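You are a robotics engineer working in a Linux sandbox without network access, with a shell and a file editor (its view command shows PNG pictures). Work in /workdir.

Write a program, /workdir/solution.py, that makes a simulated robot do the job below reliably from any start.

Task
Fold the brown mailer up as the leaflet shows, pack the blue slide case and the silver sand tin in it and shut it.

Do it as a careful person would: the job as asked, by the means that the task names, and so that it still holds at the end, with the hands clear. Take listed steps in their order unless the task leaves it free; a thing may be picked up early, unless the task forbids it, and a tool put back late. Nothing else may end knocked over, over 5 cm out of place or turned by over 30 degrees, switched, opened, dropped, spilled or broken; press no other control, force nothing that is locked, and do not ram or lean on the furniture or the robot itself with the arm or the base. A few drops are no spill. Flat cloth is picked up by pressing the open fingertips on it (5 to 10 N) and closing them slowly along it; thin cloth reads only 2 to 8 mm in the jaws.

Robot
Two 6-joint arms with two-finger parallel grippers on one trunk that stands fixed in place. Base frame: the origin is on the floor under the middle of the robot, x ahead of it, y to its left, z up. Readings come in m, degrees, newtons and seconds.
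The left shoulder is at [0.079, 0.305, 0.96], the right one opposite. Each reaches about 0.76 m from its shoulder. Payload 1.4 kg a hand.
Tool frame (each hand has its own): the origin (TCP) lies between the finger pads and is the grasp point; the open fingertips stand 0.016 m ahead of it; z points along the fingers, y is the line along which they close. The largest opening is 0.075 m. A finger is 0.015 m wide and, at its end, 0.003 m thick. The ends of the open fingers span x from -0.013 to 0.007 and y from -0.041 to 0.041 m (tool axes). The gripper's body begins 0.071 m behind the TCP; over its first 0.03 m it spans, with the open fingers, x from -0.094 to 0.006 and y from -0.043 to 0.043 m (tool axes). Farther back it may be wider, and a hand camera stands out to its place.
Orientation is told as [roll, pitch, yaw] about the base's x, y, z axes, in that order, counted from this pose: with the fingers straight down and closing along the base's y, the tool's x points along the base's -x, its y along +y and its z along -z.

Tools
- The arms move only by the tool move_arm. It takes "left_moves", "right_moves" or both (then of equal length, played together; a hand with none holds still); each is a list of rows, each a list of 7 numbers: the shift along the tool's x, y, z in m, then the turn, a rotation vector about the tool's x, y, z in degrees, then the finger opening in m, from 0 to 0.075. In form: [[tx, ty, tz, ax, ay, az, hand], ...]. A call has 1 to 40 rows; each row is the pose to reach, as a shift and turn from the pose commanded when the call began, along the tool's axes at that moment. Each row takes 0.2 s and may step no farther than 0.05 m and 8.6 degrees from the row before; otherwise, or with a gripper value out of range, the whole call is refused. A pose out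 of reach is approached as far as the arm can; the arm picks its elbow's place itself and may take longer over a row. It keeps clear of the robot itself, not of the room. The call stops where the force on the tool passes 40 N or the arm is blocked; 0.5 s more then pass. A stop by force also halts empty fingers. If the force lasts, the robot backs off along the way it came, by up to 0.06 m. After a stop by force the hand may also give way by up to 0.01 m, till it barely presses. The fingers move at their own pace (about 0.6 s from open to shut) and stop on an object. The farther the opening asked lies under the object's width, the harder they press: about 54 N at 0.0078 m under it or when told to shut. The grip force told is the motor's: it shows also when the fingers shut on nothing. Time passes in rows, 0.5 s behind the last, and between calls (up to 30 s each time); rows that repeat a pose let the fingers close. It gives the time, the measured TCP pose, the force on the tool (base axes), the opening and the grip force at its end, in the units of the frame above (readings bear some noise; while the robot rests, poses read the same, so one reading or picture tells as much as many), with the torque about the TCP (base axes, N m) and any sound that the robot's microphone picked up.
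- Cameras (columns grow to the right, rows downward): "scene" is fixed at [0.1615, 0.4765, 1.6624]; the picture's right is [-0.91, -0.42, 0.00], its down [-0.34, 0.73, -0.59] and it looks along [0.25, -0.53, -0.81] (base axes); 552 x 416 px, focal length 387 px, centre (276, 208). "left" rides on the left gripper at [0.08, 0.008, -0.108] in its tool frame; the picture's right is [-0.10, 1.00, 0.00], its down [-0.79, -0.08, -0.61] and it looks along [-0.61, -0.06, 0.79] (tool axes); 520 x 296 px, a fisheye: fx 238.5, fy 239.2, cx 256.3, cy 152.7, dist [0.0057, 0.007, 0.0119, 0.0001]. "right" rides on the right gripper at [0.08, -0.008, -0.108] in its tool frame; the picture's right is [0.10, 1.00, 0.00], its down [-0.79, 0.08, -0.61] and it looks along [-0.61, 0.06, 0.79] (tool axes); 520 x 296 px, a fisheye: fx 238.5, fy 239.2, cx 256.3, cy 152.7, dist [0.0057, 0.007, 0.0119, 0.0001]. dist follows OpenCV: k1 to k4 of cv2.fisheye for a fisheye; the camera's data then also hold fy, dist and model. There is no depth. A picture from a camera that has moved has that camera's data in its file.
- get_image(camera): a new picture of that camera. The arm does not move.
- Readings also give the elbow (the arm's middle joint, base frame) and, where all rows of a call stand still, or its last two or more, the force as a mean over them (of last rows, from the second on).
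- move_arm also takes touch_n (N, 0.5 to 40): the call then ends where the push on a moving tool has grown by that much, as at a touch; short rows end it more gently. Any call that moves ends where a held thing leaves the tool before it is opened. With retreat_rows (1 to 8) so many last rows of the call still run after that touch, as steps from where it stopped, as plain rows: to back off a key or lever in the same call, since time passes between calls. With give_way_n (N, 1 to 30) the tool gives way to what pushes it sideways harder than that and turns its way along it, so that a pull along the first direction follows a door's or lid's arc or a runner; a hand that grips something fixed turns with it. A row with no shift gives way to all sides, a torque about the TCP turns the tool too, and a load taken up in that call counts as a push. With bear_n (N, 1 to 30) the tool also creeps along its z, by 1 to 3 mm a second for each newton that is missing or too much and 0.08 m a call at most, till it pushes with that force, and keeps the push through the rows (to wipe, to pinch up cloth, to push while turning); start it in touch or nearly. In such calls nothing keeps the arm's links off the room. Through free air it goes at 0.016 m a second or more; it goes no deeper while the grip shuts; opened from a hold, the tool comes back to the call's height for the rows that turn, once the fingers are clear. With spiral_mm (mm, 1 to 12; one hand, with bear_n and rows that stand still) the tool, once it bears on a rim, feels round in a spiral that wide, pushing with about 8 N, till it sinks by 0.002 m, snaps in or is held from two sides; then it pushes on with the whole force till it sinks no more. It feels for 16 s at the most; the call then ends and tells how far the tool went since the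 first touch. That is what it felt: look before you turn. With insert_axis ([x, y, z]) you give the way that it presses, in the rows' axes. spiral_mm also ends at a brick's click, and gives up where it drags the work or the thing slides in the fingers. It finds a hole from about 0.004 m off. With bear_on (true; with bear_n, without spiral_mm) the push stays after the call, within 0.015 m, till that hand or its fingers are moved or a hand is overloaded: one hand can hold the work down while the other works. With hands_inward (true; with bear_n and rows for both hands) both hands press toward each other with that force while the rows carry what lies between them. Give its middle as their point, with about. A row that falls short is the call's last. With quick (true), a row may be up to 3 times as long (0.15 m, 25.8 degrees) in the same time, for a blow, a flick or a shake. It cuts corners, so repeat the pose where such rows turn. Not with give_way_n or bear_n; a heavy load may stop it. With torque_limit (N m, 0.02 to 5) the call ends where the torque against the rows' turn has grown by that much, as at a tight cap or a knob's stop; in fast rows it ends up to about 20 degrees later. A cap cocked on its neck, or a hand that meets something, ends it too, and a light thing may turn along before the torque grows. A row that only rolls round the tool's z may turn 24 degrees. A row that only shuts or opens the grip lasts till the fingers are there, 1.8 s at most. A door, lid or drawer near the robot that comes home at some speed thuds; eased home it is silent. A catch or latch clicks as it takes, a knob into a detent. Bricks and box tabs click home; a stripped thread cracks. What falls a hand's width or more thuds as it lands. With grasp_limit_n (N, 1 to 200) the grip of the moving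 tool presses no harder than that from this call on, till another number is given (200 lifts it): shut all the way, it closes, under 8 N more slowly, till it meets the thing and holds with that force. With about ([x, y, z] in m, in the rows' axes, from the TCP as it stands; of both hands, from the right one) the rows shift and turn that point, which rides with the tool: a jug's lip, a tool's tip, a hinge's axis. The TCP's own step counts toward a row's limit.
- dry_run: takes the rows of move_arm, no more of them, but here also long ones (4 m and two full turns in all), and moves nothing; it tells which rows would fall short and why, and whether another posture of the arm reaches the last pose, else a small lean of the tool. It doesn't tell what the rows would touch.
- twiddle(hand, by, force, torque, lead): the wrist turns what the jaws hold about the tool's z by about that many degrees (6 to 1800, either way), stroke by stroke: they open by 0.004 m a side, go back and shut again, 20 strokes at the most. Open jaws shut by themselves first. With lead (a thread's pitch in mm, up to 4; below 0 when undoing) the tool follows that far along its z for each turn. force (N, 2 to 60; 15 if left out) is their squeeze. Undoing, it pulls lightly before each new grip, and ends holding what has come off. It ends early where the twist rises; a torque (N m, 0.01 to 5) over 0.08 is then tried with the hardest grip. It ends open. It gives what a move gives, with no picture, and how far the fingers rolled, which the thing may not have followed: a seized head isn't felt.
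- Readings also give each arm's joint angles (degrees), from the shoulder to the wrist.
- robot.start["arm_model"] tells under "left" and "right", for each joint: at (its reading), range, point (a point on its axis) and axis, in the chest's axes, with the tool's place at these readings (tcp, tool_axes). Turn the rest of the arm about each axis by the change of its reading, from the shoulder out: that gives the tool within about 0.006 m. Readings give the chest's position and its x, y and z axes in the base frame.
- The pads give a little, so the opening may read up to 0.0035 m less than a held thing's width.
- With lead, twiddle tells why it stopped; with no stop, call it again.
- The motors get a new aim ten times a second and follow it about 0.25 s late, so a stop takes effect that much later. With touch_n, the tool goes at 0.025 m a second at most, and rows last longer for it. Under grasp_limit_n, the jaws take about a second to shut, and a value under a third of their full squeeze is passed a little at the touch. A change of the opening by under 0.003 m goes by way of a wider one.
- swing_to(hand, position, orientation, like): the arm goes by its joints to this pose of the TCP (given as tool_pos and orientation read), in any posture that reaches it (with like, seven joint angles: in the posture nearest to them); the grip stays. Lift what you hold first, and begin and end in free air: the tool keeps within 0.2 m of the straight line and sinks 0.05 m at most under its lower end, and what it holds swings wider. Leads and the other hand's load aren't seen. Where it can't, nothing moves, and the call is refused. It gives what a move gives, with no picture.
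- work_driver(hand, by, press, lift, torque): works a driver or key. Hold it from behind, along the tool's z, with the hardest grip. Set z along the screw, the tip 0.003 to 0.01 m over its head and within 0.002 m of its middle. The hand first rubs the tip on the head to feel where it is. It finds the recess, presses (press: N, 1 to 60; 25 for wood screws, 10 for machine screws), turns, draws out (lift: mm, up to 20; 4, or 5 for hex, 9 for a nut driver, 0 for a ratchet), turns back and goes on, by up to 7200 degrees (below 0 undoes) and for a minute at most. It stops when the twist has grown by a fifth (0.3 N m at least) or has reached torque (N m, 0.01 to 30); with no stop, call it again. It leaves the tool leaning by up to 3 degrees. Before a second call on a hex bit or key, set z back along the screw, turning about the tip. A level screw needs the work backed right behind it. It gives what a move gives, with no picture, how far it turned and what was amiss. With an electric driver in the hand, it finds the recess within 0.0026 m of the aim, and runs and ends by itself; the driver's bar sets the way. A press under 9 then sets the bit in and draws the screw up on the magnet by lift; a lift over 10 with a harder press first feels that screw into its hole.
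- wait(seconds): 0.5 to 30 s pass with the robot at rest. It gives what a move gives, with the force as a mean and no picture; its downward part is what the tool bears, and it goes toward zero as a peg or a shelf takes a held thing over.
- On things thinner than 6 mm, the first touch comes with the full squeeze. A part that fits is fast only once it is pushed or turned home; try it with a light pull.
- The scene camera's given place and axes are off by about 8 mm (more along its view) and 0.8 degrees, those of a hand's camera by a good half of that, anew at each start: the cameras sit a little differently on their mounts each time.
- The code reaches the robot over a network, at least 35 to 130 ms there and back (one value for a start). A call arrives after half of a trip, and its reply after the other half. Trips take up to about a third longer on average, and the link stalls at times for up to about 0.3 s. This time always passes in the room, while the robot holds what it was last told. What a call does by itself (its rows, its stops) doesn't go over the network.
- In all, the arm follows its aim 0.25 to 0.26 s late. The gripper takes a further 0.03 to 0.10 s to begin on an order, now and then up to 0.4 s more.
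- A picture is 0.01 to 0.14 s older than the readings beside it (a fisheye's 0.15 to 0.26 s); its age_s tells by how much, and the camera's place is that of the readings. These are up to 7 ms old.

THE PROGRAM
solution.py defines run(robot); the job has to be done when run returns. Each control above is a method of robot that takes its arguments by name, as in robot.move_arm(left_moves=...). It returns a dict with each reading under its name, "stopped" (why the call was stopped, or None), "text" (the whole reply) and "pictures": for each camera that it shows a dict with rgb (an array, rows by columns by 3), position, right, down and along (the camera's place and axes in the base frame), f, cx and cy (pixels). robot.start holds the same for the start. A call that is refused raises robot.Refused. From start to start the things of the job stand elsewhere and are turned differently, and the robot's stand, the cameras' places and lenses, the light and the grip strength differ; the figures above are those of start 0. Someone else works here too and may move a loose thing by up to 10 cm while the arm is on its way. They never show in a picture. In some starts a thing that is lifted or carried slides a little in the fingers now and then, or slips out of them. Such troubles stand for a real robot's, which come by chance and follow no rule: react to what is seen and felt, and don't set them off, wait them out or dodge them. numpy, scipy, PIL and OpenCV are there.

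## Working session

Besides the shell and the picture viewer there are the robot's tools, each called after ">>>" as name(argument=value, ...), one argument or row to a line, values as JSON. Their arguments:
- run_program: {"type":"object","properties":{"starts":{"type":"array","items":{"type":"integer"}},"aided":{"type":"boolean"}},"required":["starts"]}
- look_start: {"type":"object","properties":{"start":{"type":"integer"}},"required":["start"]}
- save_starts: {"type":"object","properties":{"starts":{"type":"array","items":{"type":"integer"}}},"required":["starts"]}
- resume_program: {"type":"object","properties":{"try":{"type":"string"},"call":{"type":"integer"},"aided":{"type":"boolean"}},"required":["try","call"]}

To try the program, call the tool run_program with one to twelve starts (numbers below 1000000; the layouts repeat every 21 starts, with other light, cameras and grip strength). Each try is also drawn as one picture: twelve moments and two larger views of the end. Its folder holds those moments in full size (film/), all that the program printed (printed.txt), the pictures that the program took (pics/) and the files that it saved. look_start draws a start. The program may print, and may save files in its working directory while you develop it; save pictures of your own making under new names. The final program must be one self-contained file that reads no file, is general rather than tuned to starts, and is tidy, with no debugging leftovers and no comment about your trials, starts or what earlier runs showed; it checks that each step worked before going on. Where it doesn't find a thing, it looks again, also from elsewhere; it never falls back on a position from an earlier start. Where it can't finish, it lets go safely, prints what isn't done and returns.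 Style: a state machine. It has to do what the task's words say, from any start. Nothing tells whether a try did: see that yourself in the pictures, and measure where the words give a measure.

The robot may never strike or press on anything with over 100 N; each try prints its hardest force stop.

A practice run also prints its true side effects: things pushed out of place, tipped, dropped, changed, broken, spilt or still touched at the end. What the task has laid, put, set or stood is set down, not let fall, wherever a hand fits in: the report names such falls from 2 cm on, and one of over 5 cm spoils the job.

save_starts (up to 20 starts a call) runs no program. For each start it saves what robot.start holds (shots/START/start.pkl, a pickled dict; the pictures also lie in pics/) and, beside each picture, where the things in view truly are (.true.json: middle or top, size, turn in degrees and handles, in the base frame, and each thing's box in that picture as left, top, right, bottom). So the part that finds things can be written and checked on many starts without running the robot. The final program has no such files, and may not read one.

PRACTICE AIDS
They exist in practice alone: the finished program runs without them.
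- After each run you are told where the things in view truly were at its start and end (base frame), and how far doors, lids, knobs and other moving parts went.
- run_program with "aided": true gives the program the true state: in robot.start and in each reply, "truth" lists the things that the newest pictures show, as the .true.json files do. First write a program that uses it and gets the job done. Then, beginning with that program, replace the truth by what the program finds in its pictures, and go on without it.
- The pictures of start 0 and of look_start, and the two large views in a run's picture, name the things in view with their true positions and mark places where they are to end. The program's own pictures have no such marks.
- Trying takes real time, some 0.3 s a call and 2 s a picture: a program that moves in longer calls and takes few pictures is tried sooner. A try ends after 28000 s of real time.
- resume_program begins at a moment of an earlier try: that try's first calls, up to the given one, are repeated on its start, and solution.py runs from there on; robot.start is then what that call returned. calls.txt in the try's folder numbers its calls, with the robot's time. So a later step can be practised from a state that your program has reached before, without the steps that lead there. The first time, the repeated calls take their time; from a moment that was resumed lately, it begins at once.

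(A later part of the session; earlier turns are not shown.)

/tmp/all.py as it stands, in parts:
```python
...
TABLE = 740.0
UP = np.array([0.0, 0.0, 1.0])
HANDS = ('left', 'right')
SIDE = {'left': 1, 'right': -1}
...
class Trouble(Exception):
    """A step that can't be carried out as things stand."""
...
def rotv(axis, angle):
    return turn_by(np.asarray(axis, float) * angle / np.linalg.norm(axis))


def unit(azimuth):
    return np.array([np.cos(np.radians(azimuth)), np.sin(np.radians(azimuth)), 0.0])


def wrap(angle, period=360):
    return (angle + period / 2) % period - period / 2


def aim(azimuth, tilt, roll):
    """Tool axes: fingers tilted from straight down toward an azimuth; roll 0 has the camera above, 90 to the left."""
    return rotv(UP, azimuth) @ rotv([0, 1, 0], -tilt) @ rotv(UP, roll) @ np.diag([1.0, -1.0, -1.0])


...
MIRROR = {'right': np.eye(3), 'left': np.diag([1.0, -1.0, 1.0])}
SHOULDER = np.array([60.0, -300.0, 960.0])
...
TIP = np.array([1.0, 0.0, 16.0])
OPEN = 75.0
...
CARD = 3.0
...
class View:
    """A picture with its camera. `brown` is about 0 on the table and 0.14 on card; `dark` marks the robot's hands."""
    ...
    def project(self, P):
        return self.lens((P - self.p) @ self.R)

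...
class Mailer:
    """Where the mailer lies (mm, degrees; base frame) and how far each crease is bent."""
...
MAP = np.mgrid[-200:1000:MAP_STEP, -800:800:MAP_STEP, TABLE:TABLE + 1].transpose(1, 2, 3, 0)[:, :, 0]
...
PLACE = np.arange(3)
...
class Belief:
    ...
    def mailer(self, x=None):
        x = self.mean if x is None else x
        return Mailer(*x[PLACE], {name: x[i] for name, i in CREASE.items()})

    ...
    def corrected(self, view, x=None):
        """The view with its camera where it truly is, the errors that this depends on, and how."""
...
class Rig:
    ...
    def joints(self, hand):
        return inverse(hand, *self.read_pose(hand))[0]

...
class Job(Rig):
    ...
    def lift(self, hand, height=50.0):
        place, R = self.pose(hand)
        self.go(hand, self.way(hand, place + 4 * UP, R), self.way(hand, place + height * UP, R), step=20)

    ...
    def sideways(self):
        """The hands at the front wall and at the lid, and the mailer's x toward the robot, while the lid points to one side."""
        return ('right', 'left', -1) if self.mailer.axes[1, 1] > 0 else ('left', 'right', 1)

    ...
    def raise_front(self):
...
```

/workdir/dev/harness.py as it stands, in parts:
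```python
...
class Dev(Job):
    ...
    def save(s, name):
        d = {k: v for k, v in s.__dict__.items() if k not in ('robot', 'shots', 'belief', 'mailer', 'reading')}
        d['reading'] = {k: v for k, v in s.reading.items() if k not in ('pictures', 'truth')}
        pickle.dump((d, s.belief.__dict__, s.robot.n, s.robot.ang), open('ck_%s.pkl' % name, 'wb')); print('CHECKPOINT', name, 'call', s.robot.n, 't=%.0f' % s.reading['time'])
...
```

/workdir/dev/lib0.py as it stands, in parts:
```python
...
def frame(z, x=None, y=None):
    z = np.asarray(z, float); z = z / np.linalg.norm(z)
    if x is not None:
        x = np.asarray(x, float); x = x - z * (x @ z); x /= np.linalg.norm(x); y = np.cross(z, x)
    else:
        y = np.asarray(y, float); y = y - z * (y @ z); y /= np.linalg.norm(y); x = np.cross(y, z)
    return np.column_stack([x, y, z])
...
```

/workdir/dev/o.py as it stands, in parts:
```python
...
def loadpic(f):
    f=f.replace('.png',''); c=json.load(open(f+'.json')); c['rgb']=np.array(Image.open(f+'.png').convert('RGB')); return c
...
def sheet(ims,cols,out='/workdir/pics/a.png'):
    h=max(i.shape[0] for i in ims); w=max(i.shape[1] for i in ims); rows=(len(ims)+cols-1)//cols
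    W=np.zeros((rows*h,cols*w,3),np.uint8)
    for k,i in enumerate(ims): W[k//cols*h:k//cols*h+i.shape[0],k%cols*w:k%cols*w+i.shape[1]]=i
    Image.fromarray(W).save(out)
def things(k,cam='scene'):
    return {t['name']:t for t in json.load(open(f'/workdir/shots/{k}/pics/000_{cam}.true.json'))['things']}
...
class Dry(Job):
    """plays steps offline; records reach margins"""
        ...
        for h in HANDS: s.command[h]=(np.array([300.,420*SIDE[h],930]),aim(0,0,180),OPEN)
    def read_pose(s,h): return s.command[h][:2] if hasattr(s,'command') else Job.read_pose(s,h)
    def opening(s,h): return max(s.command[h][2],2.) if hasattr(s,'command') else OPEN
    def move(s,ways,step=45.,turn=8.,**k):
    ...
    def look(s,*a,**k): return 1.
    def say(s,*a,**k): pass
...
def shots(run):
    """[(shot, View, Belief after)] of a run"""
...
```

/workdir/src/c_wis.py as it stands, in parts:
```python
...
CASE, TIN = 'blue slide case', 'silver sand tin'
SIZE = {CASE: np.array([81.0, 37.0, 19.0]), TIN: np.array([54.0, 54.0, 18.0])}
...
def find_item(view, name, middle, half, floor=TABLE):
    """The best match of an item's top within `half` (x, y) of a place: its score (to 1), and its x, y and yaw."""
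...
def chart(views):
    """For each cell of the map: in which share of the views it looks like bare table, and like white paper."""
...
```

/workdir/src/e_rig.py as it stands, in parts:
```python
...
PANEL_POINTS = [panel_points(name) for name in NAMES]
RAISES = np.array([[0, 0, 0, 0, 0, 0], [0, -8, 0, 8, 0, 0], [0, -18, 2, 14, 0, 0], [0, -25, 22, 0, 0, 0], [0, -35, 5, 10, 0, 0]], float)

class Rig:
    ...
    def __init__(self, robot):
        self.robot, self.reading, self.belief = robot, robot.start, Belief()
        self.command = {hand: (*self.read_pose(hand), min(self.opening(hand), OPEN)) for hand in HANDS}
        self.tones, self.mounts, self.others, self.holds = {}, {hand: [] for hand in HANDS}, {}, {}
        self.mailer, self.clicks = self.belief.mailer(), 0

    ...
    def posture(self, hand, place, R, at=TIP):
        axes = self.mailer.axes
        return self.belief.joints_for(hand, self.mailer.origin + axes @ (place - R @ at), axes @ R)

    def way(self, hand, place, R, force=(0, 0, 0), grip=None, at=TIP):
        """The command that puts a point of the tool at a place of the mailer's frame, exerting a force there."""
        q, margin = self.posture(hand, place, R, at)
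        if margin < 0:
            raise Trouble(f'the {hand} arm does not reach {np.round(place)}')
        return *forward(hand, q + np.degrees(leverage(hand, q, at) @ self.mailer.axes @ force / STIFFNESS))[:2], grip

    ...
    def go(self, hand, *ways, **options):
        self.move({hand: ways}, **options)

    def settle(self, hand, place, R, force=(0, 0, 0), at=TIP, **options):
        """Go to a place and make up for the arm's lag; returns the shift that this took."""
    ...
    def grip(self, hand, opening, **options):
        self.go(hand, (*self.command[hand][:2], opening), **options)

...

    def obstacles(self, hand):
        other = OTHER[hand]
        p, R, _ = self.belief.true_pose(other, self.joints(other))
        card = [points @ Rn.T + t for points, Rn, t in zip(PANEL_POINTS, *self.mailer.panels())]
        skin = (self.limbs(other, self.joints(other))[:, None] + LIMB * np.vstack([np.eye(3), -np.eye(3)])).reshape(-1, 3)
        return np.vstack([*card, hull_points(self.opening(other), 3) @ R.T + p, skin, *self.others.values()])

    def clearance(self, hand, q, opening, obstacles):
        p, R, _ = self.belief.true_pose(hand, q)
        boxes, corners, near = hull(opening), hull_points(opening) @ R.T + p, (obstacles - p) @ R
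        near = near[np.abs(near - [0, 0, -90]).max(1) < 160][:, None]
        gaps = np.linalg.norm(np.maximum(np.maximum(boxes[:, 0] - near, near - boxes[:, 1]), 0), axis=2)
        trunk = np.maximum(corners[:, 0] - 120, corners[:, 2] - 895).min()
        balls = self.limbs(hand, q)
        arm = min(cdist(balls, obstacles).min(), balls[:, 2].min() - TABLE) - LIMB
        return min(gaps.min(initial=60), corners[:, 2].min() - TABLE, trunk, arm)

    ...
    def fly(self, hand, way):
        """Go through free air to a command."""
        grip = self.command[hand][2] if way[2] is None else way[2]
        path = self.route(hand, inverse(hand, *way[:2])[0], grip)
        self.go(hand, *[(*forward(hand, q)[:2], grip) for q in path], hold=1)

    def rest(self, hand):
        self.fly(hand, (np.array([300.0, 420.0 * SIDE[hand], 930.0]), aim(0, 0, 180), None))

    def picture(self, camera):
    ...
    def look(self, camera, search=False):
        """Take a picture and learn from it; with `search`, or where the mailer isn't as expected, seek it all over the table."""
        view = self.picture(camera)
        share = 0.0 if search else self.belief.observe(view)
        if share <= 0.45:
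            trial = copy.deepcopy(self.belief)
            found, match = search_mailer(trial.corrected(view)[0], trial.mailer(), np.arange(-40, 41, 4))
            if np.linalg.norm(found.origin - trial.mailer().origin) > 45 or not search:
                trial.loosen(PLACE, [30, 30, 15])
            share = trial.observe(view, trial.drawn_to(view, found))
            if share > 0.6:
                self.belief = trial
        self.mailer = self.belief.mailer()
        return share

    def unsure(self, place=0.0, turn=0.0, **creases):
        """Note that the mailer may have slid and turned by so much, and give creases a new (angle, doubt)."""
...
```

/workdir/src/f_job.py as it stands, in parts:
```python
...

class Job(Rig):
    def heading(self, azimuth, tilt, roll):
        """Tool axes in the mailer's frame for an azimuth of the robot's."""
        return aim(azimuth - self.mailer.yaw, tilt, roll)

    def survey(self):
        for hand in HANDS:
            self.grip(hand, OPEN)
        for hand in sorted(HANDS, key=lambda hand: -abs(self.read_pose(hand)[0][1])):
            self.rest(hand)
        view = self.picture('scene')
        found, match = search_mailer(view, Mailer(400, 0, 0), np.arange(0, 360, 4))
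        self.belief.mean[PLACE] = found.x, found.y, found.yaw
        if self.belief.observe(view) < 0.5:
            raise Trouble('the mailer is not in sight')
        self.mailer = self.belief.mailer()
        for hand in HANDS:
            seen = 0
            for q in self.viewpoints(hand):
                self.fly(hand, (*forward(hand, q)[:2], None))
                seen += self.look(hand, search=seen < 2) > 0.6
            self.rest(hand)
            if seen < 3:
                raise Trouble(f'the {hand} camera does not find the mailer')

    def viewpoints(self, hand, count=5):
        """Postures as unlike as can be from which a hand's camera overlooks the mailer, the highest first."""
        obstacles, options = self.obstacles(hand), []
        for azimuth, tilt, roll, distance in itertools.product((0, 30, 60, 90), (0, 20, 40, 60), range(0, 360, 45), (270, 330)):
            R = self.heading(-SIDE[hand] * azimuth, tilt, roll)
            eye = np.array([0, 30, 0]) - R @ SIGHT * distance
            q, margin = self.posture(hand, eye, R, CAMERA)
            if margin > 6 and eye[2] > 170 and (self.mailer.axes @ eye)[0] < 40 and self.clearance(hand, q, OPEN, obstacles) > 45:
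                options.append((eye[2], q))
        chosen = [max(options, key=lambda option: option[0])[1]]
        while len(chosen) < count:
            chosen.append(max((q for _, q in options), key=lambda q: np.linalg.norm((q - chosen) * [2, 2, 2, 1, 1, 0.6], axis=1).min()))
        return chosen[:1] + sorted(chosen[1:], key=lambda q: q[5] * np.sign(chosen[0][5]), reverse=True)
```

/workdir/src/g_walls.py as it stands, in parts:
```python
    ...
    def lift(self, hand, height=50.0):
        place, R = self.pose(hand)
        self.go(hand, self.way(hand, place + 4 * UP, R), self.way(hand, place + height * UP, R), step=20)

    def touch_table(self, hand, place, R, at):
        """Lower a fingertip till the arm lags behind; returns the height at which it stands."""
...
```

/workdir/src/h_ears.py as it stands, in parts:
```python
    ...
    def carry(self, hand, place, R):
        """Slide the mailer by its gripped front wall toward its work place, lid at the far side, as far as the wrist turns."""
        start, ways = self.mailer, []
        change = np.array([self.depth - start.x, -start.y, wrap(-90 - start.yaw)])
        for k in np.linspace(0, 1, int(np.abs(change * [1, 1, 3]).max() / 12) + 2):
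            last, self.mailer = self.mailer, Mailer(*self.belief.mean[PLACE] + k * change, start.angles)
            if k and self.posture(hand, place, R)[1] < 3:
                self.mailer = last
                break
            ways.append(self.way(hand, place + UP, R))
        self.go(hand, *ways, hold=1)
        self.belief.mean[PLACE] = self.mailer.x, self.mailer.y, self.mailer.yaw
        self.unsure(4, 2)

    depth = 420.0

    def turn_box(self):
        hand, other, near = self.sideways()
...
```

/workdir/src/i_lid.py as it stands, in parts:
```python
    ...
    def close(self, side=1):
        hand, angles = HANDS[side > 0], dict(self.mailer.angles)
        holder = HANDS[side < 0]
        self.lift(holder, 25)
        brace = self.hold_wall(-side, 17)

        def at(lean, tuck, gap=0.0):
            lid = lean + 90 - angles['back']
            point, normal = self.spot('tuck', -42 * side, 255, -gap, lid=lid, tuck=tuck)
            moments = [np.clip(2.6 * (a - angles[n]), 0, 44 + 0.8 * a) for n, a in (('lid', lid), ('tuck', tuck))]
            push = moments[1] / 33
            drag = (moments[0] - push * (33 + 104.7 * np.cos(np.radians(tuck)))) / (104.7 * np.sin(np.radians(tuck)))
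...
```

```bash
cd /workdir; cat >> src/c_wis.py <<'E'
def largest(mask):
    labels, count = ndimage.label(ndimage.binary_opening(mask, iterations=2))
    return labels == 1 + np.bincount(labels.ravel(), minlength=count + 2)[1:].argmax()


def table_and_leaflet(views):
    """The table's lower and upper corner (x, y), and points on the face of the leaflet, which leans back."""
    bare, white = chart(views)
    table, paper = largest(bare > 0.5), MAP[largest(ndimage.binary_closing(white > 0.4, iterations=3))]
    rows, columns = (np.flatnonzero(count > 0.3 * count.max()) for count in (table.sum(1), table.sum(0)))
    if len(rows) < 50:
        raise Trouble('the table is not in sight')
    bounds = np.array([MAP[rows[0], columns[0], :2], MAP[rows[-1], columns[-1], :2]])
    if len(paper) < 500:
        return bounds, np.array([[bounds[1, 0], 0, TABLE]])
    foot = np.array([paper[paper[:, 1] == y][0] for y in np.unique(paper[:, 1])[::3]])
    foot = foot[foot[:, 0] < foot[:, 0].min() + 90]
    return bounds, np.vstack([foot + [0.2 * z, 0, z] for z in range(0, 300, 25)])


E
python3 - <<'E'
import re
p='/workdir/src/e_rig.py'; s=open(p).read()
s=s.replace("[0, -25, 22, 0, 0, 0], [0, -35, 5, 10, 0, 0]], float)","[0, -25, 22, 0, 0, 0], [0, -35, 5, 10, 0, 0],\n                   [0, 0, -25, 22, 0, 0], [0, -12, -30, 38, 0, 0]], float)")
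s=s.replace("""        self.mailer = self.belief.mailer()
        return share
""","""        self.mailer, self.view = self.belief.mailer(), view
        return share
""")
s=s.replace("self.mailer, self.clicks = self.belief.mailer(), 0","self.mailer, self.view, self.clicks = self.belief.mailer(), None, 0")
s=s.replace("""    def rest(self, hand):
        self.fly(hand, (np.array([300.0, 420.0 * SIDE[hand], 930.0]), aim(0, 0, 180), None))
""","""    def rest(self, hand, azimuth=0):
        self.fly(hand, (np.array([300.0, 420.0 * SIDE[hand], 930.0]), aim(azimuth, 0, 180), OPEN))
""")
open(p,'w').write(s)
p='/workdir/src/f_job.py'; s=open(p).read()
s=s.replace('''class Job(Rig):
''','''BLANK = np.vstack(PANEL_POINTS)
PLAIN = {CASE: 0.3, TIN: 0.4}
PACKING_TILT = 32


class Job(Rig):
    def __init__(self, robot):
        super().__init__(robot)
        self.items, self.table, self.foot, self.path = {}, None, None, None

    def local(self, x, y, z):
        """A place over the table, in the mailer's frame."""
        return (np.array([x, y, TABLE + z]) - self.mailer.origin) @ self.mailer.axes

''')
s=s.replace('''        self.mailer = self.belief.mailer()
        for hand in HANDS:
            seen = 0
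''','''        self.mailer, views = self.belief.mailer(), [view]
        for hand in HANDS:
            seen = 0
''')
s=s.replace('''search=seen < 2) > 0.6
''','''search=seen < 2) > 0.6
                views.append(self.view)
''')
s=s.replace('''does not find the mailer')
''','''does not find the mailer')
        views = [self.belief.corrected(view)[0] for view in views]
        self.table, self.others['leaflet'] = table_and_leaflet(views)
        self.foot = self.others['leaflet'][:, 0].min()
        for name in SIZE:
            if not any(self.notice(name, view) for view in views):
                self.seek(name)
''')
s=s.replace("if margin > 6 and eye[2] > 170","if margin > 6 and q[2] < 155 and eye[2] > 170")
s+='''
    # ------------------------------------------------------------ the things to pack
    def notice(self, name, view, near=None):
        """Find an item in a view, anywhere on the table or near a place, and note where it lies."""
        middle, half = (self.table.mean(0), np.diff(self.table, axis=0)[0] / 2) if near is None else (near[:2], (130, 130))
        score, pose = find_item(view, name, middle, half)
        if score < PLAIN[name] + 0.05 * (near is None):
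            return False
        self.lay(name, pose)
        return True

    def lay(self, name, pose):
        top = np.mgrid[-0.5:0.5:7j, -0.5:0.5:5j, 1:2].reshape(3, -1).T
        top = top[np.hypot(top[:, 0], top[:, 1]) < 0.51] if name == TIN else top
        self.items[name], self.others[name] = pose, top * SIZE[name] @ rotv(UP, pose[2]).T + [*pose[:2], TABLE]

    def spy(self, name, camera, near=None):
        self.look(camera)
        return self.notice(name, self.belief.corrected(self.view)[0], near)

    def seek(self, name):
        for hand in HANDS:
            self.rest(hand)
        if self.spy(name, 'scene'):
            return
        for azimuth, hand in itertools.product((0, -45, 45, -80), HANDS):
            self.rest(hand, azimuth * SIDE[hand])
            if self.spy(name, hand):
                return
        raise Trouble(f'the {name} is not in sight')

    def hand_for(self, name):
        """The nearer hand, the azimuth from its shoulder to the item, and the distance."""
        x, y, _ = self.items[name]
        hand = HANDS[int(y < 0)]
        x, y, _ = np.array([x, y, 0]) - MIRROR[hand] @ SHOULDER
        return hand, np.degrees(np.arctan2(y, x)), np.hypot(x, y)

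    def grasp_for(self, name, tilts):
        """The azimuth and tilt with which the nearer hand can best take an item, or None."""
        (hand, radial, _), (x, y, yaw) = self.hand_for(name), self.items[name]
        obstacles = self.obstacles(hand, but=name)
        turns = [wrap(yaw - radial + half) for half in (0, 180)] if name == CASE else np.arange(-90, 91, 15)
        for tilt, turn in itertools.product(tilts, sorted(turns, key=abs)):
            R = self.heading(radial + turn, tilt, 180)
            postures = [self.posture(hand, self.local(x, y, z), R) for z in (4, 80)]
            if all(margin > 3 and self.clearance(hand, q, OPEN, obstacles, TABLE - 20) > 8 for q, margin in postures):
                return radial + turn, tilt
        return None

    def take(self, name, tilts):
        """Grip an item; returns the hand and its azimuth and tilt, or None where no grasp with these tilts is at hand."""
        for _ in range(5):
            (hand, _, _), before, grasp = self.hand_for(name), self.items[name], self.grasp_for(name, tilts)
            if grasp is None:
                return None
            R = self.heading(*grasp, 180)
            self.fly(hand, self.way(hand, self.local(*before[:2], 80), R, grip=OPEN))
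            if not self.spy(name, hand, before):
                self.seek(name)
                continue
            x, y, yaw = self.items[name]
            twist = wrap(yaw - grasp[0], 180) * (name == CASE)
            if np.hypot(x - before[0], y - before[1]) > 15 or abs(twist) > 8:
                continue
            grasp = grasp[0] + twist, grasp[1]
            R = self.heading(*grasp, 180)
            self.go(hand, self.way(hand, self.local(x, y, 32), R), step=20)
            if self.spy(name, hand, before) and np.hypot(*(self.items[name][:2] - [x, y])) > 8:
                continue
            self.settle(hand, self.local(x, y, 4), R, step=12)
            self.grip(hand, 0, grasp_limit_n=30)
            self.say('took', hand)
            if -5 < self.opening(hand) - SIZE[name][1] < 3:
                del self.others[name]
                return hand, *grasp
            self.grip(hand, OPEN, loose=True, grasp_limit_n=200)
            self.lift(hand, 70)
        raise Trouble(f'the {name} does not come between the fingers')

    def bring(self, name, hand, stops):
        """Carry the held item through stops (place in the mailer's frame, azimuth, tilt), set it down at the last and open."""
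        steps = [step for a, b in zip(stops, stops[1:]) for step in np.linspace(a, b, int(np.abs(np.subtract(b, a)).max() / 25) + 2)[1:]]
        ways = [self.way(hand, step[:3], self.heading(*step[3:], 180)) for step in steps]
        place, R = steps[-1][:3], self.heading(*steps[-1][3:], 180)
        self.go(hand, *ways[:-1], step=26)
        self.say('carried', hand)
        if self.opening(hand) < SIZE[name][1] - 8:
            raise Trouble(f'the {name} has slipped out')
        shift = self.settle(hand, place + 12 * UP, R, step=10)
        self.go(hand, self.way(hand, place + shift - 2 * UP, R), step=5, hold=1)
        self.say('down', hand)
        self.grip(hand, SIZE[name][1] + 7, hold=2, grasp_limit_n=200)
        self.lay(name, np.r_[(self.mailer.origin + self.mailer.axes @ place)[:2], steps[-1][3]])

    def in_the_way(self, x, y, radius):
        if np.hypot((x - self.path[-1][0]) / (250 + radius), y / (295 + radius)) < 1:
            return True
        return any(cdist([[x, y]], (BLANK @ rotv(UP, pose[2]).T)[:, :2] + pose[:2]).min() < radius + 20 for pose in self.path)

    def berth(self, name, hand):
        """A free place beside the work, on a hand's side."""
        low, high = self.table
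        places = itertools.product(range(300, 520, 20), SIDE[hand] * np.arange(340, 540, 20))
        for x, y in sorted(places, key=lambda place: np.hypot(place[0] - 400, abs(place[1]) - 400)):
            crowded = any(np.hypot(x - pose[0], y - pose[1]) < 130 for other, pose in self.items.items() if other != name)
            if x > low[0] + 80 and low[1] + 70 < y < high[1] - 70 and not crowded and not self.in_the_way(x, y, 45):
                return x, y
        raise Trouble(f'there is no free place for the {name}')

    def draw_near(self, name):
        """Slide an item that lies too far off for a grasp toward the arm, with the shut fingertips on its top."""
        hand, radial, _ = self.hand_for(name)
        x, y, _ = self.items[name]
        tilt = next((t for t in (20, 30, 40, 50, 60) if self.posture(hand, self.local(x, y, 50), self.heading(radial, t, 0))[1] > 3), 60)
        R = self.heading(radial, tilt, 0)
        self.fly(hand, self.way(hand, self.local(x, y, 50) - 40 * R[:, 2], R, grip=OPEN))
        if not self.spy(name, hand, self.items[name]):
            return self.seek(name)
        start, obstacles = np.r_[self.items[name][:2], SIZE[name][2] + 2], self.obstacles(hand, but=name)[:, :2]

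        def track(turn):
            return start - np.outer(np.arange(15, 125, 15), unit(radial + turn))

        turn = max(range(-60, 61, 15), key=lambda turn: min(cdist(track(turn)[:, :2], obstacles).min(), 60) - abs(turn) / 10)
        force = -(5 * UP + 3 * unit(radial + turn)) @ self.mailer.axes
        self.go(hand, self.way(hand, self.local(*start) + 12 * UP, R, grip=0), step=15, hold=2)
        self.go(hand, self.way(hand, self.local(*start), R), self.way(hand, self.local(*start), R, -5 * UP), step=5)
        self.go(hand, *[self.way(hand, self.local(*place), R, force) for place in track(turn)], step=12, hold=1)
        self.say('drawn', hand)
        self.lift(hand, 70)
        self.lay(name, np.r_[track(turn)[-1, :2], self.items[name][2]])
        self.grip(hand, OPEN)
        if not self.spy(name, hand, self.items[name]):
            self.seek(name)

    def park(self, name):
        """Set an item down beside the work, turned so that it is easy to take."""
        for _ in range(4):
            held = self.take(name, (0, 20, 32, 42))
            if held:
                hand, azimuth, tilt = held
                start, goal = self.items[name][:2], self.berth(name, hand)
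                self.bring(name, hand, [(*self.local(*place, z), turn, tilt) for place, z, turn in
                                        ((start, 4, azimuth), (start, 35, azimuth), (goal, 35, 0), (goal, 4, 0))])
                return self.lift(hand, 70)
            self.draw_near(name)
        raise Trouble(f'the {name} is out of reach')

    def at_hand(self, name):
        x, y, _ = self.items[name]
        return abs(y) > 200 and not self.in_the_way(x, y, SIZE[name][0] / 2) and self.grasp_for(name, [PACKING_TILT]) is not None

    def pack(self, name):
        held = self.take(name, [PACKING_TILT]) if abs(self.items[name][1]) > 180 else None
        if held is None:
            self.park(name)
            return self.pack(name)
        hand, azimuth, tilt = held
        start, x, ahead = self.local(*self.items[name][:2], 4), {CASE: -30, TIN: 24}[name], wrap(self.mailer.yaw + 90)
        beside = np.sign(start[0]) * min(abs(start[0]), 200)
        self.bring(name, hand, [(*start, azimuth, tilt), (*start + 35 * UP, azimuth, tilt), (beside, -70, 90, ahead, tilt), (x, -70, 90, ahead, tilt),
                                (x, -8, 88, ahead, tilt), (x, 3, 50, ahead, tilt), (x, 4, 7, ahead, tilt)])
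        R = self.pose(hand)[1]
        self.go(hand, *[self.way(hand, np.array([x, y, z]), R) for y, z in ((2, 32), (-20, 75), (-75, 110))], step=15, hold=1)
        self.grip(hand, OPEN)
        self.unsure(1, 0.5)
        self.look(hand)
        self.rest(hand)

    # ------------------------------------------------------------ laying the blank out
    def course(self, yaw):
        """Poses through which the flat blank gets to its work place, with the lid to one side, clear of the leaflet."""
        start = self.belief.mean[PLACE]
        goal = np.array([min(self.foot - 252, 440), -50 * unit(yaw)[0], start[2] + wrap(yaw - start[2])])
        poses = np.linspace(start, goal, int(np.abs((goal - start) * [1, 1, 3]).max() / 12) + 3)
        for pose in poses[1:-1]:
            extent = (BLANK @ rotv(UP, pose[2]).T)[:, 0]
            pose[0] = min(max(pose[0], self.table[0, 0] - 125 - extent.min()), self.foot - 22 - extent.max())
        return poses

    def clear(self):
        self.path = min((self.course(0), self.course(180)), key=lambda path: abs(path[-1, 2] - path[0, 2]))
        for name in SIZE:
            if not self.at_hand(name):
                self.park(name)
                self.rest(self.hand_for(name)[0])

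    def drag(self):
        """Slide the blank along its course with the open fingertips of one hand pressed on it."""
        def along(work, path):
            start, results = self.mailer, []
            try:
                for i, pose in enumerate(path):
                    self.mailer = Mailer(*pose, start.angles)
                    results.append(work(np.r_[path[min(i + 1, len(path) - 1), :2] - path[max(i - 1, 0), :2], 0]))
            finally:
                self.mailer = start
            return results

        def margin(option):
            hand, place, R = option
            return min(along(lambda _: min(self.posture(hand, place, R)[1], self.posture(hand, place + 50 * UP, R)[1], 25,
                                           (self.mailer.origin + self.mailer.axes @ place)[0] - self.table[0, 0] - 45), self.path[::3]))

        def pulling(motion):
            return self.way(hand, place, R, 4.5 * motion @ self.mailer.axes / (np.linalg.norm(motion) + 4) - 8 * UP)

        places = [np.array([x, y, CARD]) for y in (20, 80, -10) for x in (0, -35, 35)]
        hand, place, R = max(itertools.product(HANDS, places, [aim(turn, 0, 0) for turn in range(0, 360, 30)]), key=margin)
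        self.fly(hand, self.way(hand, place + 50 * UP, R, grip=OPEN))
        before = self.belief.mean[PLACE].copy()
        self.look(hand)
        if np.abs(self.belief.mean[PLACE] - before).max() > 10:
            return False
        self.go(hand, self.way(hand, place + 8 * UP, R), step=20)
        self.go(hand, self.way(hand, place, R), self.way(hand, place, R, -8 * UP), step=5)
        self.say('pressed', hand)
        ways = along(pulling, self.path)
        self.go(hand, *ways, step=15, hold=1)
        self.belief.mean[PLACE] = self.path[-1]
        self.unsure(8, 4)
        self.say('dragged', hand)
        self.lift(hand, 120)
        self.look(hand, search=True)
        self.rest(hand)
        return np.abs((self.belief.mean[PLACE] - self.path[-1]) * [1, 0.6, 2]).max() < 15
'''
open(p,'w').write(s)
p='/workdir/src/e_rig.py'; s=open(p).read()
s=s.replace("    def obstacles(self, hand):","    def obstacles(self, hand, but=None):")
s=s.replace("skin, *self.others.values()])","skin, *[points for name, points in self.others.items() if name != but]])")
s=s.replace("def clearance(self, hand, q, opening, obstacles):","def clearance(self, hand, q, opening, obstacles, floor=TABLE):").replace("corners[:, 2].min() - TABLE, trunk, arm)","corners[:, 2].min() - floor, trunk, arm)")
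open(p,'w').write(s)
p='/workdir/src/h_ears.py'; s=open(p).read()
s=s.replace("    depth = 420.0\n\n","").replace("self.depth - start.x","max(400, self.table[0, 0] + 72) - start.x")
open(p,'w').write(s)
p='/workdir/dev/harness.py'; s=open(p).read()
s=s.replace("('robot', 'shots', 'belief', 'mailer', 'reading')","('robot', 'shots', 'belief', 'mailer', 'reading', 'view')")
open(p,'w').write(s)
E
cat > /tmp/c.py <<'E'
exec(open('/workdir/dev/o.py').read())
L={}
for k in range(20):
    vs=[]
    for c in ('scene','left','right'):
        try: vs.append(View(loadpic(f'/workdir/shots/{k}/pics/000_{c}')))
        except Trouble: pass
    b,l=table_and_leaflet(vs); T=things(k,'scene')|things(k,'left')|things(k,'right'); print(k,b.ravel(),l[:,0].min(),l[:,1].min(),l[:,1].max())
    L[k]=dict(table=b,leaflet=l,**{n:np.r_[np.array(T[n]['centre'][:2])*1000,T[n]['yaw']] for n in ('brown mailer',CASE,TIN) if n in T})
pickle.dump(L,open('/workdir/dev/layouts.pkl','wb')); print([k for k in L if len(L[k])<5])
E
python3 /tmp/c.py
```

```text
0 [ 228. -140.  860.  596.] 696.0 -252.0 72.0
1 [ 200. -636.  812.  780.] 620.0 -196.0 272.0
2 [ 188. -792.  812.  624.] 656.0 -320.0 124.0
3 [ 240. -388.  856.  676.] 636.0 -236.0 220.0
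4 [ 296. -752.  984.  -80.] 764.0 -372.0 108.0
5 [232.  56. 936. 568.] 696.0 -424.0 92.0
6 [240. 160. 936. 700.] 712.0 -308.0 220.0
7 [ 280. -800.  880. -140.] 684.0 -252.0 168.0
8 [344. 172. 892. 772.] 764.0 -228.0 252.0
9 [ 188. -784.  864.  620.] 596.0 -360.0 -12.0
10 [220.   0. 840. 588.] 684.0 -220.0 212.0
11 [ 316. -732.  996. -120.] 724.0 -148.0 -16.0
12 [ 204. -680.  860.  736.] 656.0 -180.0 324.0
13 [ 248. -760.  832.  628.] 672.0 -388.0 80.0
14 [300. 148. 996. 688.] 768.0 -332.0 112.0
15 [ 340. -648.  996.  676.] 760.0 -292.0 32.0
16 [ 292. -620.  872.  744.] 784.0 -232.0 248.0
17 [184.  16. 828. 592.] 564.0 -204.0 96.0
18 [188. -88. 812. 636.] 676.0 -224.0 52.0
19 [ 196. -632.  880.  780.] 604.0 -288.0 204.0
[]
```

```bash
cd /workdir; python3 - <<'E'
p='/workdir/src/c_wis.py'; s=open(p).read()
a=s.index('def largest(mask)'); b=s.index('    if len(rows) < 50')
s=s[:a]+'''def largest(mask):
    labels, count = ndimage.label(mask)
    return labels == 1 + np.bincount(labels.ravel(), minlength=count + 2)[1:].argmax()


def table_and_leaflet(views):
    """The table's lower and upper corner (x, y), and points on the face of the leaflet, which leans back."""
    bare, white = chart(views)
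    table = ndimage.binary_opening(bare > 0.45, iterations=3)
    paper = MAP[largest(ndimage.binary_opening(ndimage.binary_closing(white > 0.4, iterations=3), iterations=2))]
    rows = np.flatnonzero(largest(table.sum(1) > 0.3 * table.sum(1).max()))
    columns = np.flatnonzero(table[rows].sum(0) > 0.3 * len(rows))
'''+s[b:].replace("len(rows) < 50:","min(len(rows), len(columns)) < 50:")
open(p,'w').write(s)
E
cat >> /tmp/c.py <<'E'
for k in (1,8,10,12):
    S=shots('047_start%d'%k); b,l=table_and_leaflet([S[-1][2].corrected(v)[0] for s,v,b in S[:11]]); print(k,b.ravel(),l[:,0].min(),l[:,1].min(),l[:,1].max())
E
python3 /tmp/c.py
```

```text
0 [ 236. -800.  828.  596.] 696.0 -252.0 72.0
1 [ 196. -636.  812.  780.] 620.0 -196.0 272.0
2 [ 188. -792.  816.  628.] 656.0 -320.0 124.0
3 [ 132. -800.  840.  676.] 636.0 -236.0 220.0
4 [ 288. -752.  976.  660.] 764.0 -372.0 108.0
5 [ 256. -800.  944.  564.] 696.0 -424.0 92.0
6 [ 240. -728.  932.  700.] 712.0 -308.0 220.0
7 [ 280. -800.  892.  580.] 684.0 -252.0 168.0
8 [ 340. -640.  976.  772.] 764.0 -228.0 252.0
9 [ 188. -784.  864.  620.] 596.0 -360.0 -12.0
10 [ 232. -788.  868.  588.] 684.0 -220.0 212.0
11 [ 288. -736.  988.  680.] 724.0 -148.0 -16.0
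12 [ 208. -688.  860.  736.] 656.0 -180.0 324.0
13 [ 248. -760.  784.  628.] 672.0 -388.0 80.0
14 [ 300. -728.  992.  688.] 768.0 -332.0 112.0
15 [ 340. -656.  996.  676.] 760.0 -292.0 32.0
16 [ 292. -636.  884.  748.] 784.0 -232.0 248.0
17 [ 188. -784.  820.  592.] 564.0 -204.0 96.0
18 [ 220. -768.  828.  636.] 676.0 -224.0 52.0
19 [ 196. -632.  876.  784.] 604.0 -288.0 204.0
[]
1 [ 160. -676.  844.  756.] 640.0 -276.0 288.0
8 [ 344. -512.  996.  796.] 836.0 -40.0 128.0
10 [ 236. -776.  940.  648.] 708.0 -248.0 244.0
12 [ 196. -684.  892.  744.] 676.0 -160.0 368.0
```

```bash
cd /workdir; cat > dev/dryall.py <<'E'
exec(open('/workdir/dev/o.py').read())
L=pickle.load(open('/workdir/dev/layouts.pkl','rb'))
class D2(Dry):
    width=2.; log=None
    def spy(s,*a,**k): return True
    def opening(s,h): return max(s.command[h][2],s.width) if hasattr(s,'command') else OPEN
    def take(s,name,tilts):
        s.width=SIZE[name][1]; r=Dry.take(s,name,tilts)
        if r is None: s.width=2.
        s.log.append('%s%s'%(name[0],'-' if r is None else '(%s,%d,%d)'%(r[0][0],*r[1:]))); return r
    def bring(s,*a): Dry.bring(s,*a); s.width=2.
    def draw_near(s,n): s.log.append('draw'); Dry.draw_near(s,n)
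STEPS='clear drag scoop_tuck raise_front raise_back turn_box fold_ears:1 hold_back:1 fold_side:1 swap:1 fold_ears:-1 fold_side:-1 swap:-1 fold_wing:1 fold_wing:-1 bend_tuck unhold pack:TIN pack:CASE close'
def one(k,seed,steps=STEPS):
    l=L[k]; j=D2(*l['brown mailer'],seed); j.table=l['table']; j.others['leaflet']=l['leaflet']; j.foot=l['leaflet'][:,0].min(); j.log=[]
    for n in SIZE: j.lay(n,l[n])
    out=[]
    for st in steps.split():
        f,*a=st.split(':'); j.worst=(99,)
        try:
            if f=='unhold': j.lift('left'); j.rest('right'); j.rest('left')
            else: getattr(j,f)(*map(eval,a))
            if j.worst[0]<1: out.append('%s %s'%(st,j.worst))
        except Trouble as e: out.append('%s FAIL %s'%(st,e)); break
    print(k,seed,j.path[-1] if j.path is not None else '',*j.log,'|',*out,flush=True); return j
if __name__=='__main__':
    for k in eval(sys.argv[1]):
        for seed in eval(sys.argv[2]): one(k,seed*100+k if seed else 0,*sys.argv[3:])
E
sed -i "s/^        self.lift(holder, 25)$//" src/i_lid.py; export OMP_NUM_THREADS=1; time (python3 dev/dryall.py 'range(0,10)' '[1]' > /tmp/a.txt 2>&1 & python3 dev/dryall.py 'range(10,20)' '[1]' > /tmp/b.txt 2>&1; wait); cat /tmp/a.txt /tmp/b.txt
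```

```text
0 100 [ 440.   50. -180.] b(l,14,20) | raise_front FAIL the left arm does not reach [23. 12. 32.]
[-42.  -43.  122.5] [ 0.   1.7 -2.8]
[-42.  -41.9  97.1] [ 0.   4.1 -0.3]
[-42.  -52.4  62.3] [0.  3.8 0.3]
1 101 [368.  50. 180.] s(r,78,20) s(r,-16,32) b(l,76,32) |
[-42.  -43.  122.5] [ 0.   1.7 -2.8]
[-42.  -41.9  97.1] [ 0.   4.1 -0.3]
[-42.  -52.4  62.3] [0.  3.8 0.3]
2 102 [ 404.   50. -180.] b(l,-87,0) s(r,-12,32) b(l,0,32) |
[-42.  -43.  122.5] [ 0.   1.7 -2.8]
[-42.  -41.9  97.1] [ 0.   4.1 -0.3]
[-42.  -52.4  62.3] [0.  3.8 0.3]
3 103 [ 384.   50. -180.] b(l,-104,0) s(r,3,0) s(r,-22,32) b(l,0,32) |
[-42.  -43.  122.5] [ 0.   1.7 -2.8]
[-42.  -41.9  97.1] [ 0.   4.1 -0.3]
[-42.  -52.4  62.3] [0.  3.8 0.3]
4 104 [440. -50.   0.] b(l,-36,0) s(r,-21,32) b(l,0,32) |
[-42.  -43.  122.5] [ 0.   1.7 -2.8]
[-42.  -41.9  97.1] [ 0.   4.1 -0.3]
[-42.  -52.4  62.3] [0.  3.8 0.3]
5 105 [440. -50.   0.] b(l,-35,20) s(r,-14,32) b(l,0,32) | raise_front (0, 'right', array([ 39.,  78.,  23.,  88., 106.,  38.]), array([-23.,   6.,  33.]))
[-42.  -43.  122.5] [ 0.   1.7 -2.8]
[-42.  -41.9  97.1] [ 0.   4.1 -0.3]
[-42.  -52.4  62.3] [0.  3.8 0.3]
6 106 [440.  50. 180.] s(r,-10,32) b(l,46,32) |
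7 107 [432.  50. 180.] b(l,64,0) s(r,4,0) | raise_front FAIL the left arm does not reach [23. 13. 33.]
8 108 [440. -50.   0.] b- draw | clear FAIL the left arm does not reach [-202.  222.   70.]
[-42.  -43.  122.5] [ 0.   1.7 -2.8]
[-42.  -41.9  97.1] [ 0.   4.1 -0.3]
[-42.  -52.4  62.3] [0.  3.8 0.3]
9 109 [344. -50.   0.] s(r,-1,32) b(l,-61,32) |
10 110 [432. -50.   0.] b(l,76,0) | raise_front FAIL the right arm does not reach [-22.  12.  32.]
[-42.  -43.  122.5] [ 0.   1.7 -2.8]
[-42.  -41.9  97.1] [ 0.   4.1 -0.3]
[-42.  -52.4  62.3] [0.  3.8 0.3]
11 111 [440. -50.   0.] b(l,63,0) s(r,-9,32) b(l,0,32) |
[-42.  -43.  122.5] [ 0.   1.7 -2.8]
[-42.  -41.9  97.1] [ 0.   4.1 -0.3]
[-42.  -52.4  62.3] [0.  3.8 0.3]
12 112 [404.  50. 180.] s(r,10,0) s(r,-16,32) b(l,80,32) |
[-42.  -43.  122.5] [ 0.   1.7 -2.8]
[-42.  -41.9  97.1] [ 0.   4.1 -0.3]
[-42.  -52.4  62.3] [0.  3.8 0.3]
13 113 [420. -50.   0.] b(l,17,0) s(r,-9,0) s(r,-19,32) b(l,0,32) |
14 114 [440. -50.   0.] b(l,-6,0) s(r,7,20) | raise_front FAIL the right arm does not reach [-20.  16.  32.]
[-42.  -43.  122.5] [ 0.   1.7 -2.8]
[-42.  -41.9  97.1] [ 0.   4.1 -0.3]
[-42.  -52.4  62.3] [0.  3.8 0.3]
15 115 [ 440.   50. -180.] b(l,-19,32) s(r,-7,32) b(l,0,32) |
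[-42.  -43.  122.5] [ 0.   1.7 -2.8]
[-42.  -41.9  97.1] [ 0.   4.1 -0.3]
[-42.  -52.4  62.3] [0.  3.8 0.3]
16 116 [440. -50.   0.] s(r,18,0) s(r,-16,32) b(l,34,32) |
[-42.  -43.  122.5] [ 0.   1.7 -2.8]
[-42.  -41.9  97.1] [ 0.   4.1 -0.3]
[-42.  -52.4  62.3] [0.  3.8 0.3]
17 117 [312. -50.   0.] b(l,-23,20) s(r,-31,32) b(l,0,32) |
[-42.  -43.  122.5] [ 0.   1.7 -2.8]
[-42.  -41.9  97.1] [ 0.   4.1 -0.3]
[-42.  -52.4  62.3] [0.  3.8 0.3]
18 118 [ 424.   50. -180.] b(l,7,0) s(r,-10,0) s(r,-16,32) b(l,0,32) |
[-42.  -43.  122.5] [ 0.   1.7 -2.8]
[-42.  -41.9  97.1] [ 0.   4.1 -0.3]
[-42.  -52.4  62.3] [0.  3.8 0.3]
19 119 [352. -50.   0.] s(r,6,0) s(r,-16,32) b(l,-66,32) |
real	0m47.867s
user	1m28.855s
sys	0m0.148s
```

```bash
cd /workdir; sed -i "/print(steps\[-1\]\[0\]/d" src/i_lid.py; cat > /tmp/c.py <<'E'
__name__='x'
exec(open('/workdir/dev/dryall.py').read())
j=one(10,110,'clear drag scoop_tuck'); print(j.sideways(), j.mailer.yaw)
import traceback
try: j.raise_front()
except Trouble: print(traceback.format_exc()[-900:])
print(j.joints('left'),j.joints('right'))
E
python3 /tmp/c.py
```

```text
10 110 [432. -50.   0.] b(l,76,0) |
('right', 'left', -1) 0.0
Traceback (most recent call last):
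  File "/tmp/c.py", line 5, in <module>
    try: j.raise_front()
         ~~~~~~~~~~~~~^^
  File "/tmp/all.py", line 1274, in raise_front
    assert self.scoop(first, 'front', (x, -117.3))
           ~~~~~~~~~~^^^^^^^^^^^^^^^^^^^^^^^^^^^^^
  File "/tmp/all.py", line 1248, in scoop
    self.go(hand, self.way(hand, place + 3 * turn @ out, R, at=at), self.way(hand, place + 25 * out + 10 * UP, R, at=at), step=10)
                  ~~~~~~~~^^^^^^^^^^^^^^^^^^^^^^^^^^^^^^^^^^^^^^^^
  File "/tmp/all.py", line 756, in way
    raise Trouble(f'the {hand} arm does not reach {np.round(place)}')
x.Trouble: the right arm does not reach [-22.  12.  32.]

[26.9 59.8 97.3  1.6 60.4 35.2] [39.5 67.5 46.9 68.6 96.1 38.4]
```

```bash
cd /workdir; python3 - <<'E'
p='/workdir/dev/o.py'; s=open(p).read()
s=s.replace("    def read_pose(s,h): return s.command[h][:2] if hasattr(s,'command') else Job.read_pose(s,h)\n","""    unl={}
    def way(s,h,place,R,force=(0,0,0),grip=None,at=TIP):
        w=Job.way(s,h,place,R,force,grip,at)
        if np.any(force): s.unl[np.round(w[0],3).tobytes()]=Job.way(s,h,place,R,at=at)[:2]
        return w
    def read_pose(s,h): return s.unl.get(np.round(s.command[h][0],3).tobytes(),s.command[h][:2]) if hasattr(s,'command') else Job.read_pose(s,h)
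""")
open(p,'w').write(s)
E
export OMP_NUM_THREADS=1; time (python3 dev/dryall.py 'range(0,10)' '[1,2,3]' > /tmp/a.txt 2>&1 & python3 dev/dryall.py 'range(10,20)' '[1,2,3]' > /tmp/b.txt 2>&1; wait); cat /tmp/a.txt /tmp/b.txt | grep -v '|$'; grep '^8' /tmp/a.txt
```

```text
8 108 [440. -50.   0.] b- draw | clear FAIL the left arm does not reach [-202.  222.   70.]
8 208 [440. -50.   0.] b- draw | clear FAIL the left arm does not reach [-202.  222.   70.]
8 308 [440. -50.   0.] b- draw | clear FAIL the left arm does not reach [-202.  222.   70.]
8 108 [440. -50.   0.] b- draw | clear FAIL the left arm does not reach [-202.  222.   70.]
8 208 [440. -50.   0.] b- draw | clear FAIL the left arm does not reach [-202.  222.   70.]
8 308 [440. -50.   0.] b- draw | clear FAIL the left arm does not reach [-202.  222.   70.]
real	2m50.233s
user	5m14.851s
sys	0m0.219s
```

```bash
cd /workdir; python3 - <<'E'
p='/workdir/src/f_job.py'; s=open(p).read()
a=s.index("        tilt = next((t for t in (20, 30"); b=s.index("        self.fly(hand, self.way(hand, self.local(x, y, 50) - 40")
s=s[:a]+"""        options = [self.heading(radial, tilt, roll) for tilt in (20, 30, 40, 50, 58) for roll in (180, 90 * SIDE[hand])]
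        R = next((R for R in options if min(self.posture(hand, self.local(x, y, z), R)[1] for z in (15, 60)) > 5), options[-1])
"""+s[b:]
s=s.replace("self.way(hand, self.local(x, y, 50) - 40 * R[:, 2], R, grip=OPEN)","self.way(hand, self.local(x, y, 110) - 40 * R[:, 2], R, grip=OPEN)")
open(p,'w').write(s)
E
python3 dev/dryall.py '[8]' '[0,1,2,3]'
cat > dev/x3.py <<'E'
def items(j):
    print('table',j.table.ravel(),'foot',j.foot)
    for n in SIZE:
        t=j.robot.T.get(n)
        if t: print(n,j.items[n],'true',np.array(t['centre'])*1000,t['yaw'],t['tilt'])
E
./mk "-survey @items clear @items drag scoop_tuck raise_front raise_back turn_box" dev/x3.py
```

```text
8 0 [440. -50.   0.] b- draw b(l,109,0) s- draw s(r,14,32) s(r,-14,32) b(l,0,32) |
8 108 [440. -50.   0.] b- draw b(l,-70,20) s- draw s(r,14,32) | drag FAIL the left arm does not reach [-35. -10. 123.]
8 208 [440. -50.   0.] b- draw b(l,-70,0) s- draw s(r,14,32) s(r,-14,32) b(l,0,32) |
8 308 [440. -50.   0.] b- draw b(l,109,0) s- draw s(r,14,32) s(r,-14,32) b(l,0,32) |
```

```bash
cd /workdir; python3 - <<'E'
p='/workdir/src/g_walls.py'; s=open(p).read()
s=s.replace("""        place, R = self.pose(hand)
        self.go(hand, self.way(hand, place + 4 * UP, R), self.way(hand, place + height * UP, R), step=20)
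""","""        place, R = self.pose(hand)
        top = next((place + k * height * UP for k in (1, 0.7, 0.4) if self.posture(hand, place + k * height * UP, R)[1] > 0), place - 30 * R[:, 2])
        self.go(hand, self.way(hand, place + 0.1 * (top - place), R), self.way(hand, top, R), step=20)
""")
open(p,'w').write(s)
E
./mk "-survey @items clear @items drag scoop_tuck raise_front raise_back turn_box" dev/x3.py
```

```text
(no output)
```

>>> run_program(
  starts=[8],
  aided=true,
)

```text
start 8: the program ran to its end; ended at 178 s after 79 calls; force stops 0; side effects: none; picture: runs/048_start8/film.png
truly, at the start (base frame, m): brown mailer middle [0.459, 0.057, 0.741], turned -83.0 degrees; blue slide case middle [0.689, 0.284, 0.749], turned 109.0 degrees; brown mailer inside top [0.463, 0.058, 0.743], turned -83.0 degrees; silver sand tin middle [0.735, -0.081, 0.749], turned 153.0 degrees; brown mailer right inner wall middle [0.48, -0.131, 0.741], turned to 0.0 degrees (shut 90.0, open 0.0); brown mailer left inner wall middle [0.437, 0.245, 0.741], turned to 0.0 degrees (shut 90.0, open 0.0); brown mailer right front ear middle [0.388, -0.06, 0.741], turned to -0.0 degrees (shut 90.0, open 0.0); brown mailer right wall top middle [0.477, -0.097, 0.741], turned to 0.0 degrees (shut 90.0, open 0.0); brown mailer left wall top middle [0.441, 0.211, 0.741], turned to 0.0 degrees (shut 90.0, open 0.0)
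truly, at the end (base frame, m): brown mailer middle [0.459, 0.057, 0.741], turned -83.0 degrees; blue slide case middle [0.44, 0.397, 0.749], turned -1.0 degrees; brown mailer inside top [0.463, 0.058, 0.743], turned -83.0 degrees; silver sand tin middle [0.734, -0.081, 0.749], turned 153.0 degrees; brown mailer right back ear middle [0.555, -0.041, 0.741], turned to 0.0 degrees (shut 90.0, open 0.0); brown mailer right inner wall middle [0.48, -0.131, 0.741], turned to 0.0 degrees (shut 90.0, open 0.0); brown mailer right lid wing middle [0.639, -0.023, 0.741], turned to 0.0 degrees (shut 90.0, open 0.0); brown mailer right wall top middle [0.477, -0.097, 0.741], turned to 0.0 degrees (shut 90.0, open 0.0); brown mailer right outer wall middle [0.473, -0.062, 0.741], turned to -0.0 degrees (shut 90.0, open 0.0); brown mailer back wall middle [0.544, 0.067, 0.741], turned to -0.0 degrees (shut 90.0, open 0.0); brown mailer lid middle [0.627, 0.077, 0.741], turned to -0.0 degrees (shut 90.0, open 0.0); brown mailer right front ear middle [0.388, -0.06, 0.741], turned to -0.0 degrees (shut 90.0, open 0.0); brown mailer tuck flap middle [0.707, 0.086, 0.741], turned to -0.0 degrees (shut 90.0, open 0.0); brown mailer left inner wall middle [0.437, 0.245, 0.741], turned to 0.0 degrees (shut 90.0, open 0.0); brown mailer front wall middle [0.374, 0.048, 0.741], turned to 0.0 degrees (shut 90.0, open 0.0); brown mailer left wall top middle [0.441, 0.211, 0.741], turned to 0.0 degrees (shut 90.0, open 0.0)
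truly, parts that move: brown mailer right inner wall turns from 90 (shut) to 0 (open) degrees: 0 at the start, 0 to 0 on the way, 0 at the end; brown mailer left inner wall turns from 90 (shut) to 0 (open) degrees: 0 at the start, 0 to 0 on the way, 0 at the end; brown mailer right front ear turns from 90 (shut) to 0 (open) degrees: -0 at the start, -0 to -0 on the way, -0 at the end; brown mailer right wall top turns from 90 (shut) to 0 (open) degrees: 0 at the start, 0 to 0 on the way, 0 at the end; brown mailer left wall top turns from 90 (shut) to 0 (open) degrees: 0 at the start, 0 to 0 on the way, 0 at the end; brown mailer left front ear turns from 90 (shut) to 0 (open) degrees: -0 at the start, -0 to -0 on the way, -0 at the end; brown mailer left outer wall turns from 90 (shut) to 0 (open) degrees: -0 at the start, -0 to -0 on the way, -0 at the end; brown mailer left back ear turns from 90 (shut) to 0 (open) degrees: 0 at the start, 0 to 0 on the way, 0 at the end
gauge [ 3.2  2.7 -0.1] box [462.2  59.7 276.9]
CHECKPOINT survey call 27 t=66
table [ 344. -516.  996.  796.] foot 836.0
blue slide case [690. 288. 108.] true [689. 284. 749.] 109.0 0
silver sand tin [740. -78. 156.] true [735. -81. 749.] 153.0 0
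CHECKPOINT items call 27 t=66
29 look left 0.83 box err 0 -0 -0.0 
32 drawn L[-220.5  133.3   17.7] F[ 0.2 -3.9 -3.2] w0.0 | box err 0 -0 -0.0 
35 look left 0.84 box err 0 -0 -0.0 
37 look left 0.87 box err 0 -0 0.0 
39 look left 0.72 box err 1 -1 0.0 
41 took L[-220.1  134.3    4.6] F[ 0.  -0.1 -0.3] w36.4 | box err 1 -1 0.0 
42 carried L[-341.5   20.1   19.7] F[-0.  -0.1 -0.2] w36.4 | box err 1 -1 0.0 
44 down L[-340.8   20.     3.9] F[-0.1 -0.1 -1.9] w36.4 | box err 1 -1 0.0 
49 look right 0.92 box err 0 -1 0.0 
52 drawn R[225.5 140.3   0.3] F[ 0.7 -4.4 -0.6] w0.0 | box err 0 -1 0.0 
55 look right 0.98 box err 0 -1 0.0 
57 look right 0.94 box err 0 -1 0.0 
60 drawn R[224.8 136.5  -0.7] F[ 0.9 -3.7 -1.1] w0.0 | box err 0 -1 0.0 
63 look right 0.97 box err 1 -1 0.0 
65 look right 0.95 box err 1 -1 0.0 
68 drawn R[225.1 137.3  -1. ] F[ 0.4 -6.1  1.4] w0.1 | box err 1 -1 0.0 
71 look right 0.98 box err 1 -1 0.0 
73 look right 0.94 box err 1 -1 0.0 
76 drawn R[224.5 135.6  -0.8] F[ 0.7 -3.3 -1.1] w0.0 | box err 1 -1 0.0 
79 look right 0.97 box err 1 -1 0.0 
call 79 Traceback (most recent call last):
  File "solution.py", line 1649, in dev_run
    f, *args = name.split(':'); getattr(j, f)(*[eval(a) for a in args]); name = name.replace(':', '').replace("'", '')
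                                ~~~~~~~~~~~~~^^^^^^^^^^^^^^^^^^^^^^^^^^
  File "solution.py", line 1151, in clear
    self.park(name)
    ~~~~~~~~~^^^^^^
  File "solution.py", line 1113, in park
    raise Trouble(f'the {name} is out of reach')
<run_path>.Trouble: the silver sand tin is out of reach
```

```bash
cd /workdir; cat > /tmp/c.py <<'E'
exec(open('/workdir/dev/o.py').read())
S=shots('048'); ims=[]
for s,v,b in S[-4:]:
    vv=b.corrected(v)[0]; sc,p=find_item(vv,TIN,(738,-78),(130,130)); print(s['n'],sc,p,v.joints); im=v.rgb.copy()
    cv2.circle(im,tuple(vv.project(np.r_[p[:2],758.]).astype(int)),3,(255,0,0)); ims.append(im)
sheet(ims,2)
E
python3 /tmp/c.py; sed -n '50,56p' runs/048_start8/calls.txt
```

```text
65 0.4248334765434265 [738. -76. 156.] [ 24.1  54.9  64.7   8.7  97.3 -82.5]
71 0.5259997844696045 [738. -80. 156.] [ 21.5  43.  101.2 -11.   95.1 -83.9]
73 0.430231511592865 [738. -76. 156.] [ 24.2  55.   64.2   9.2  97.3 -82.7]
79 0.5230649709701538 [738. -80. 156.] [ 21.7  43.2 100.7 -10.8  95.3 -83.8]
50 120.0 s move_arm
51 122.8 s move_arm
52 127.0 s move_arm
53 128.8 s move_arm
54 130.0 s move_arm
55 130.1 s get_image
56 132.8 s move_arm
```

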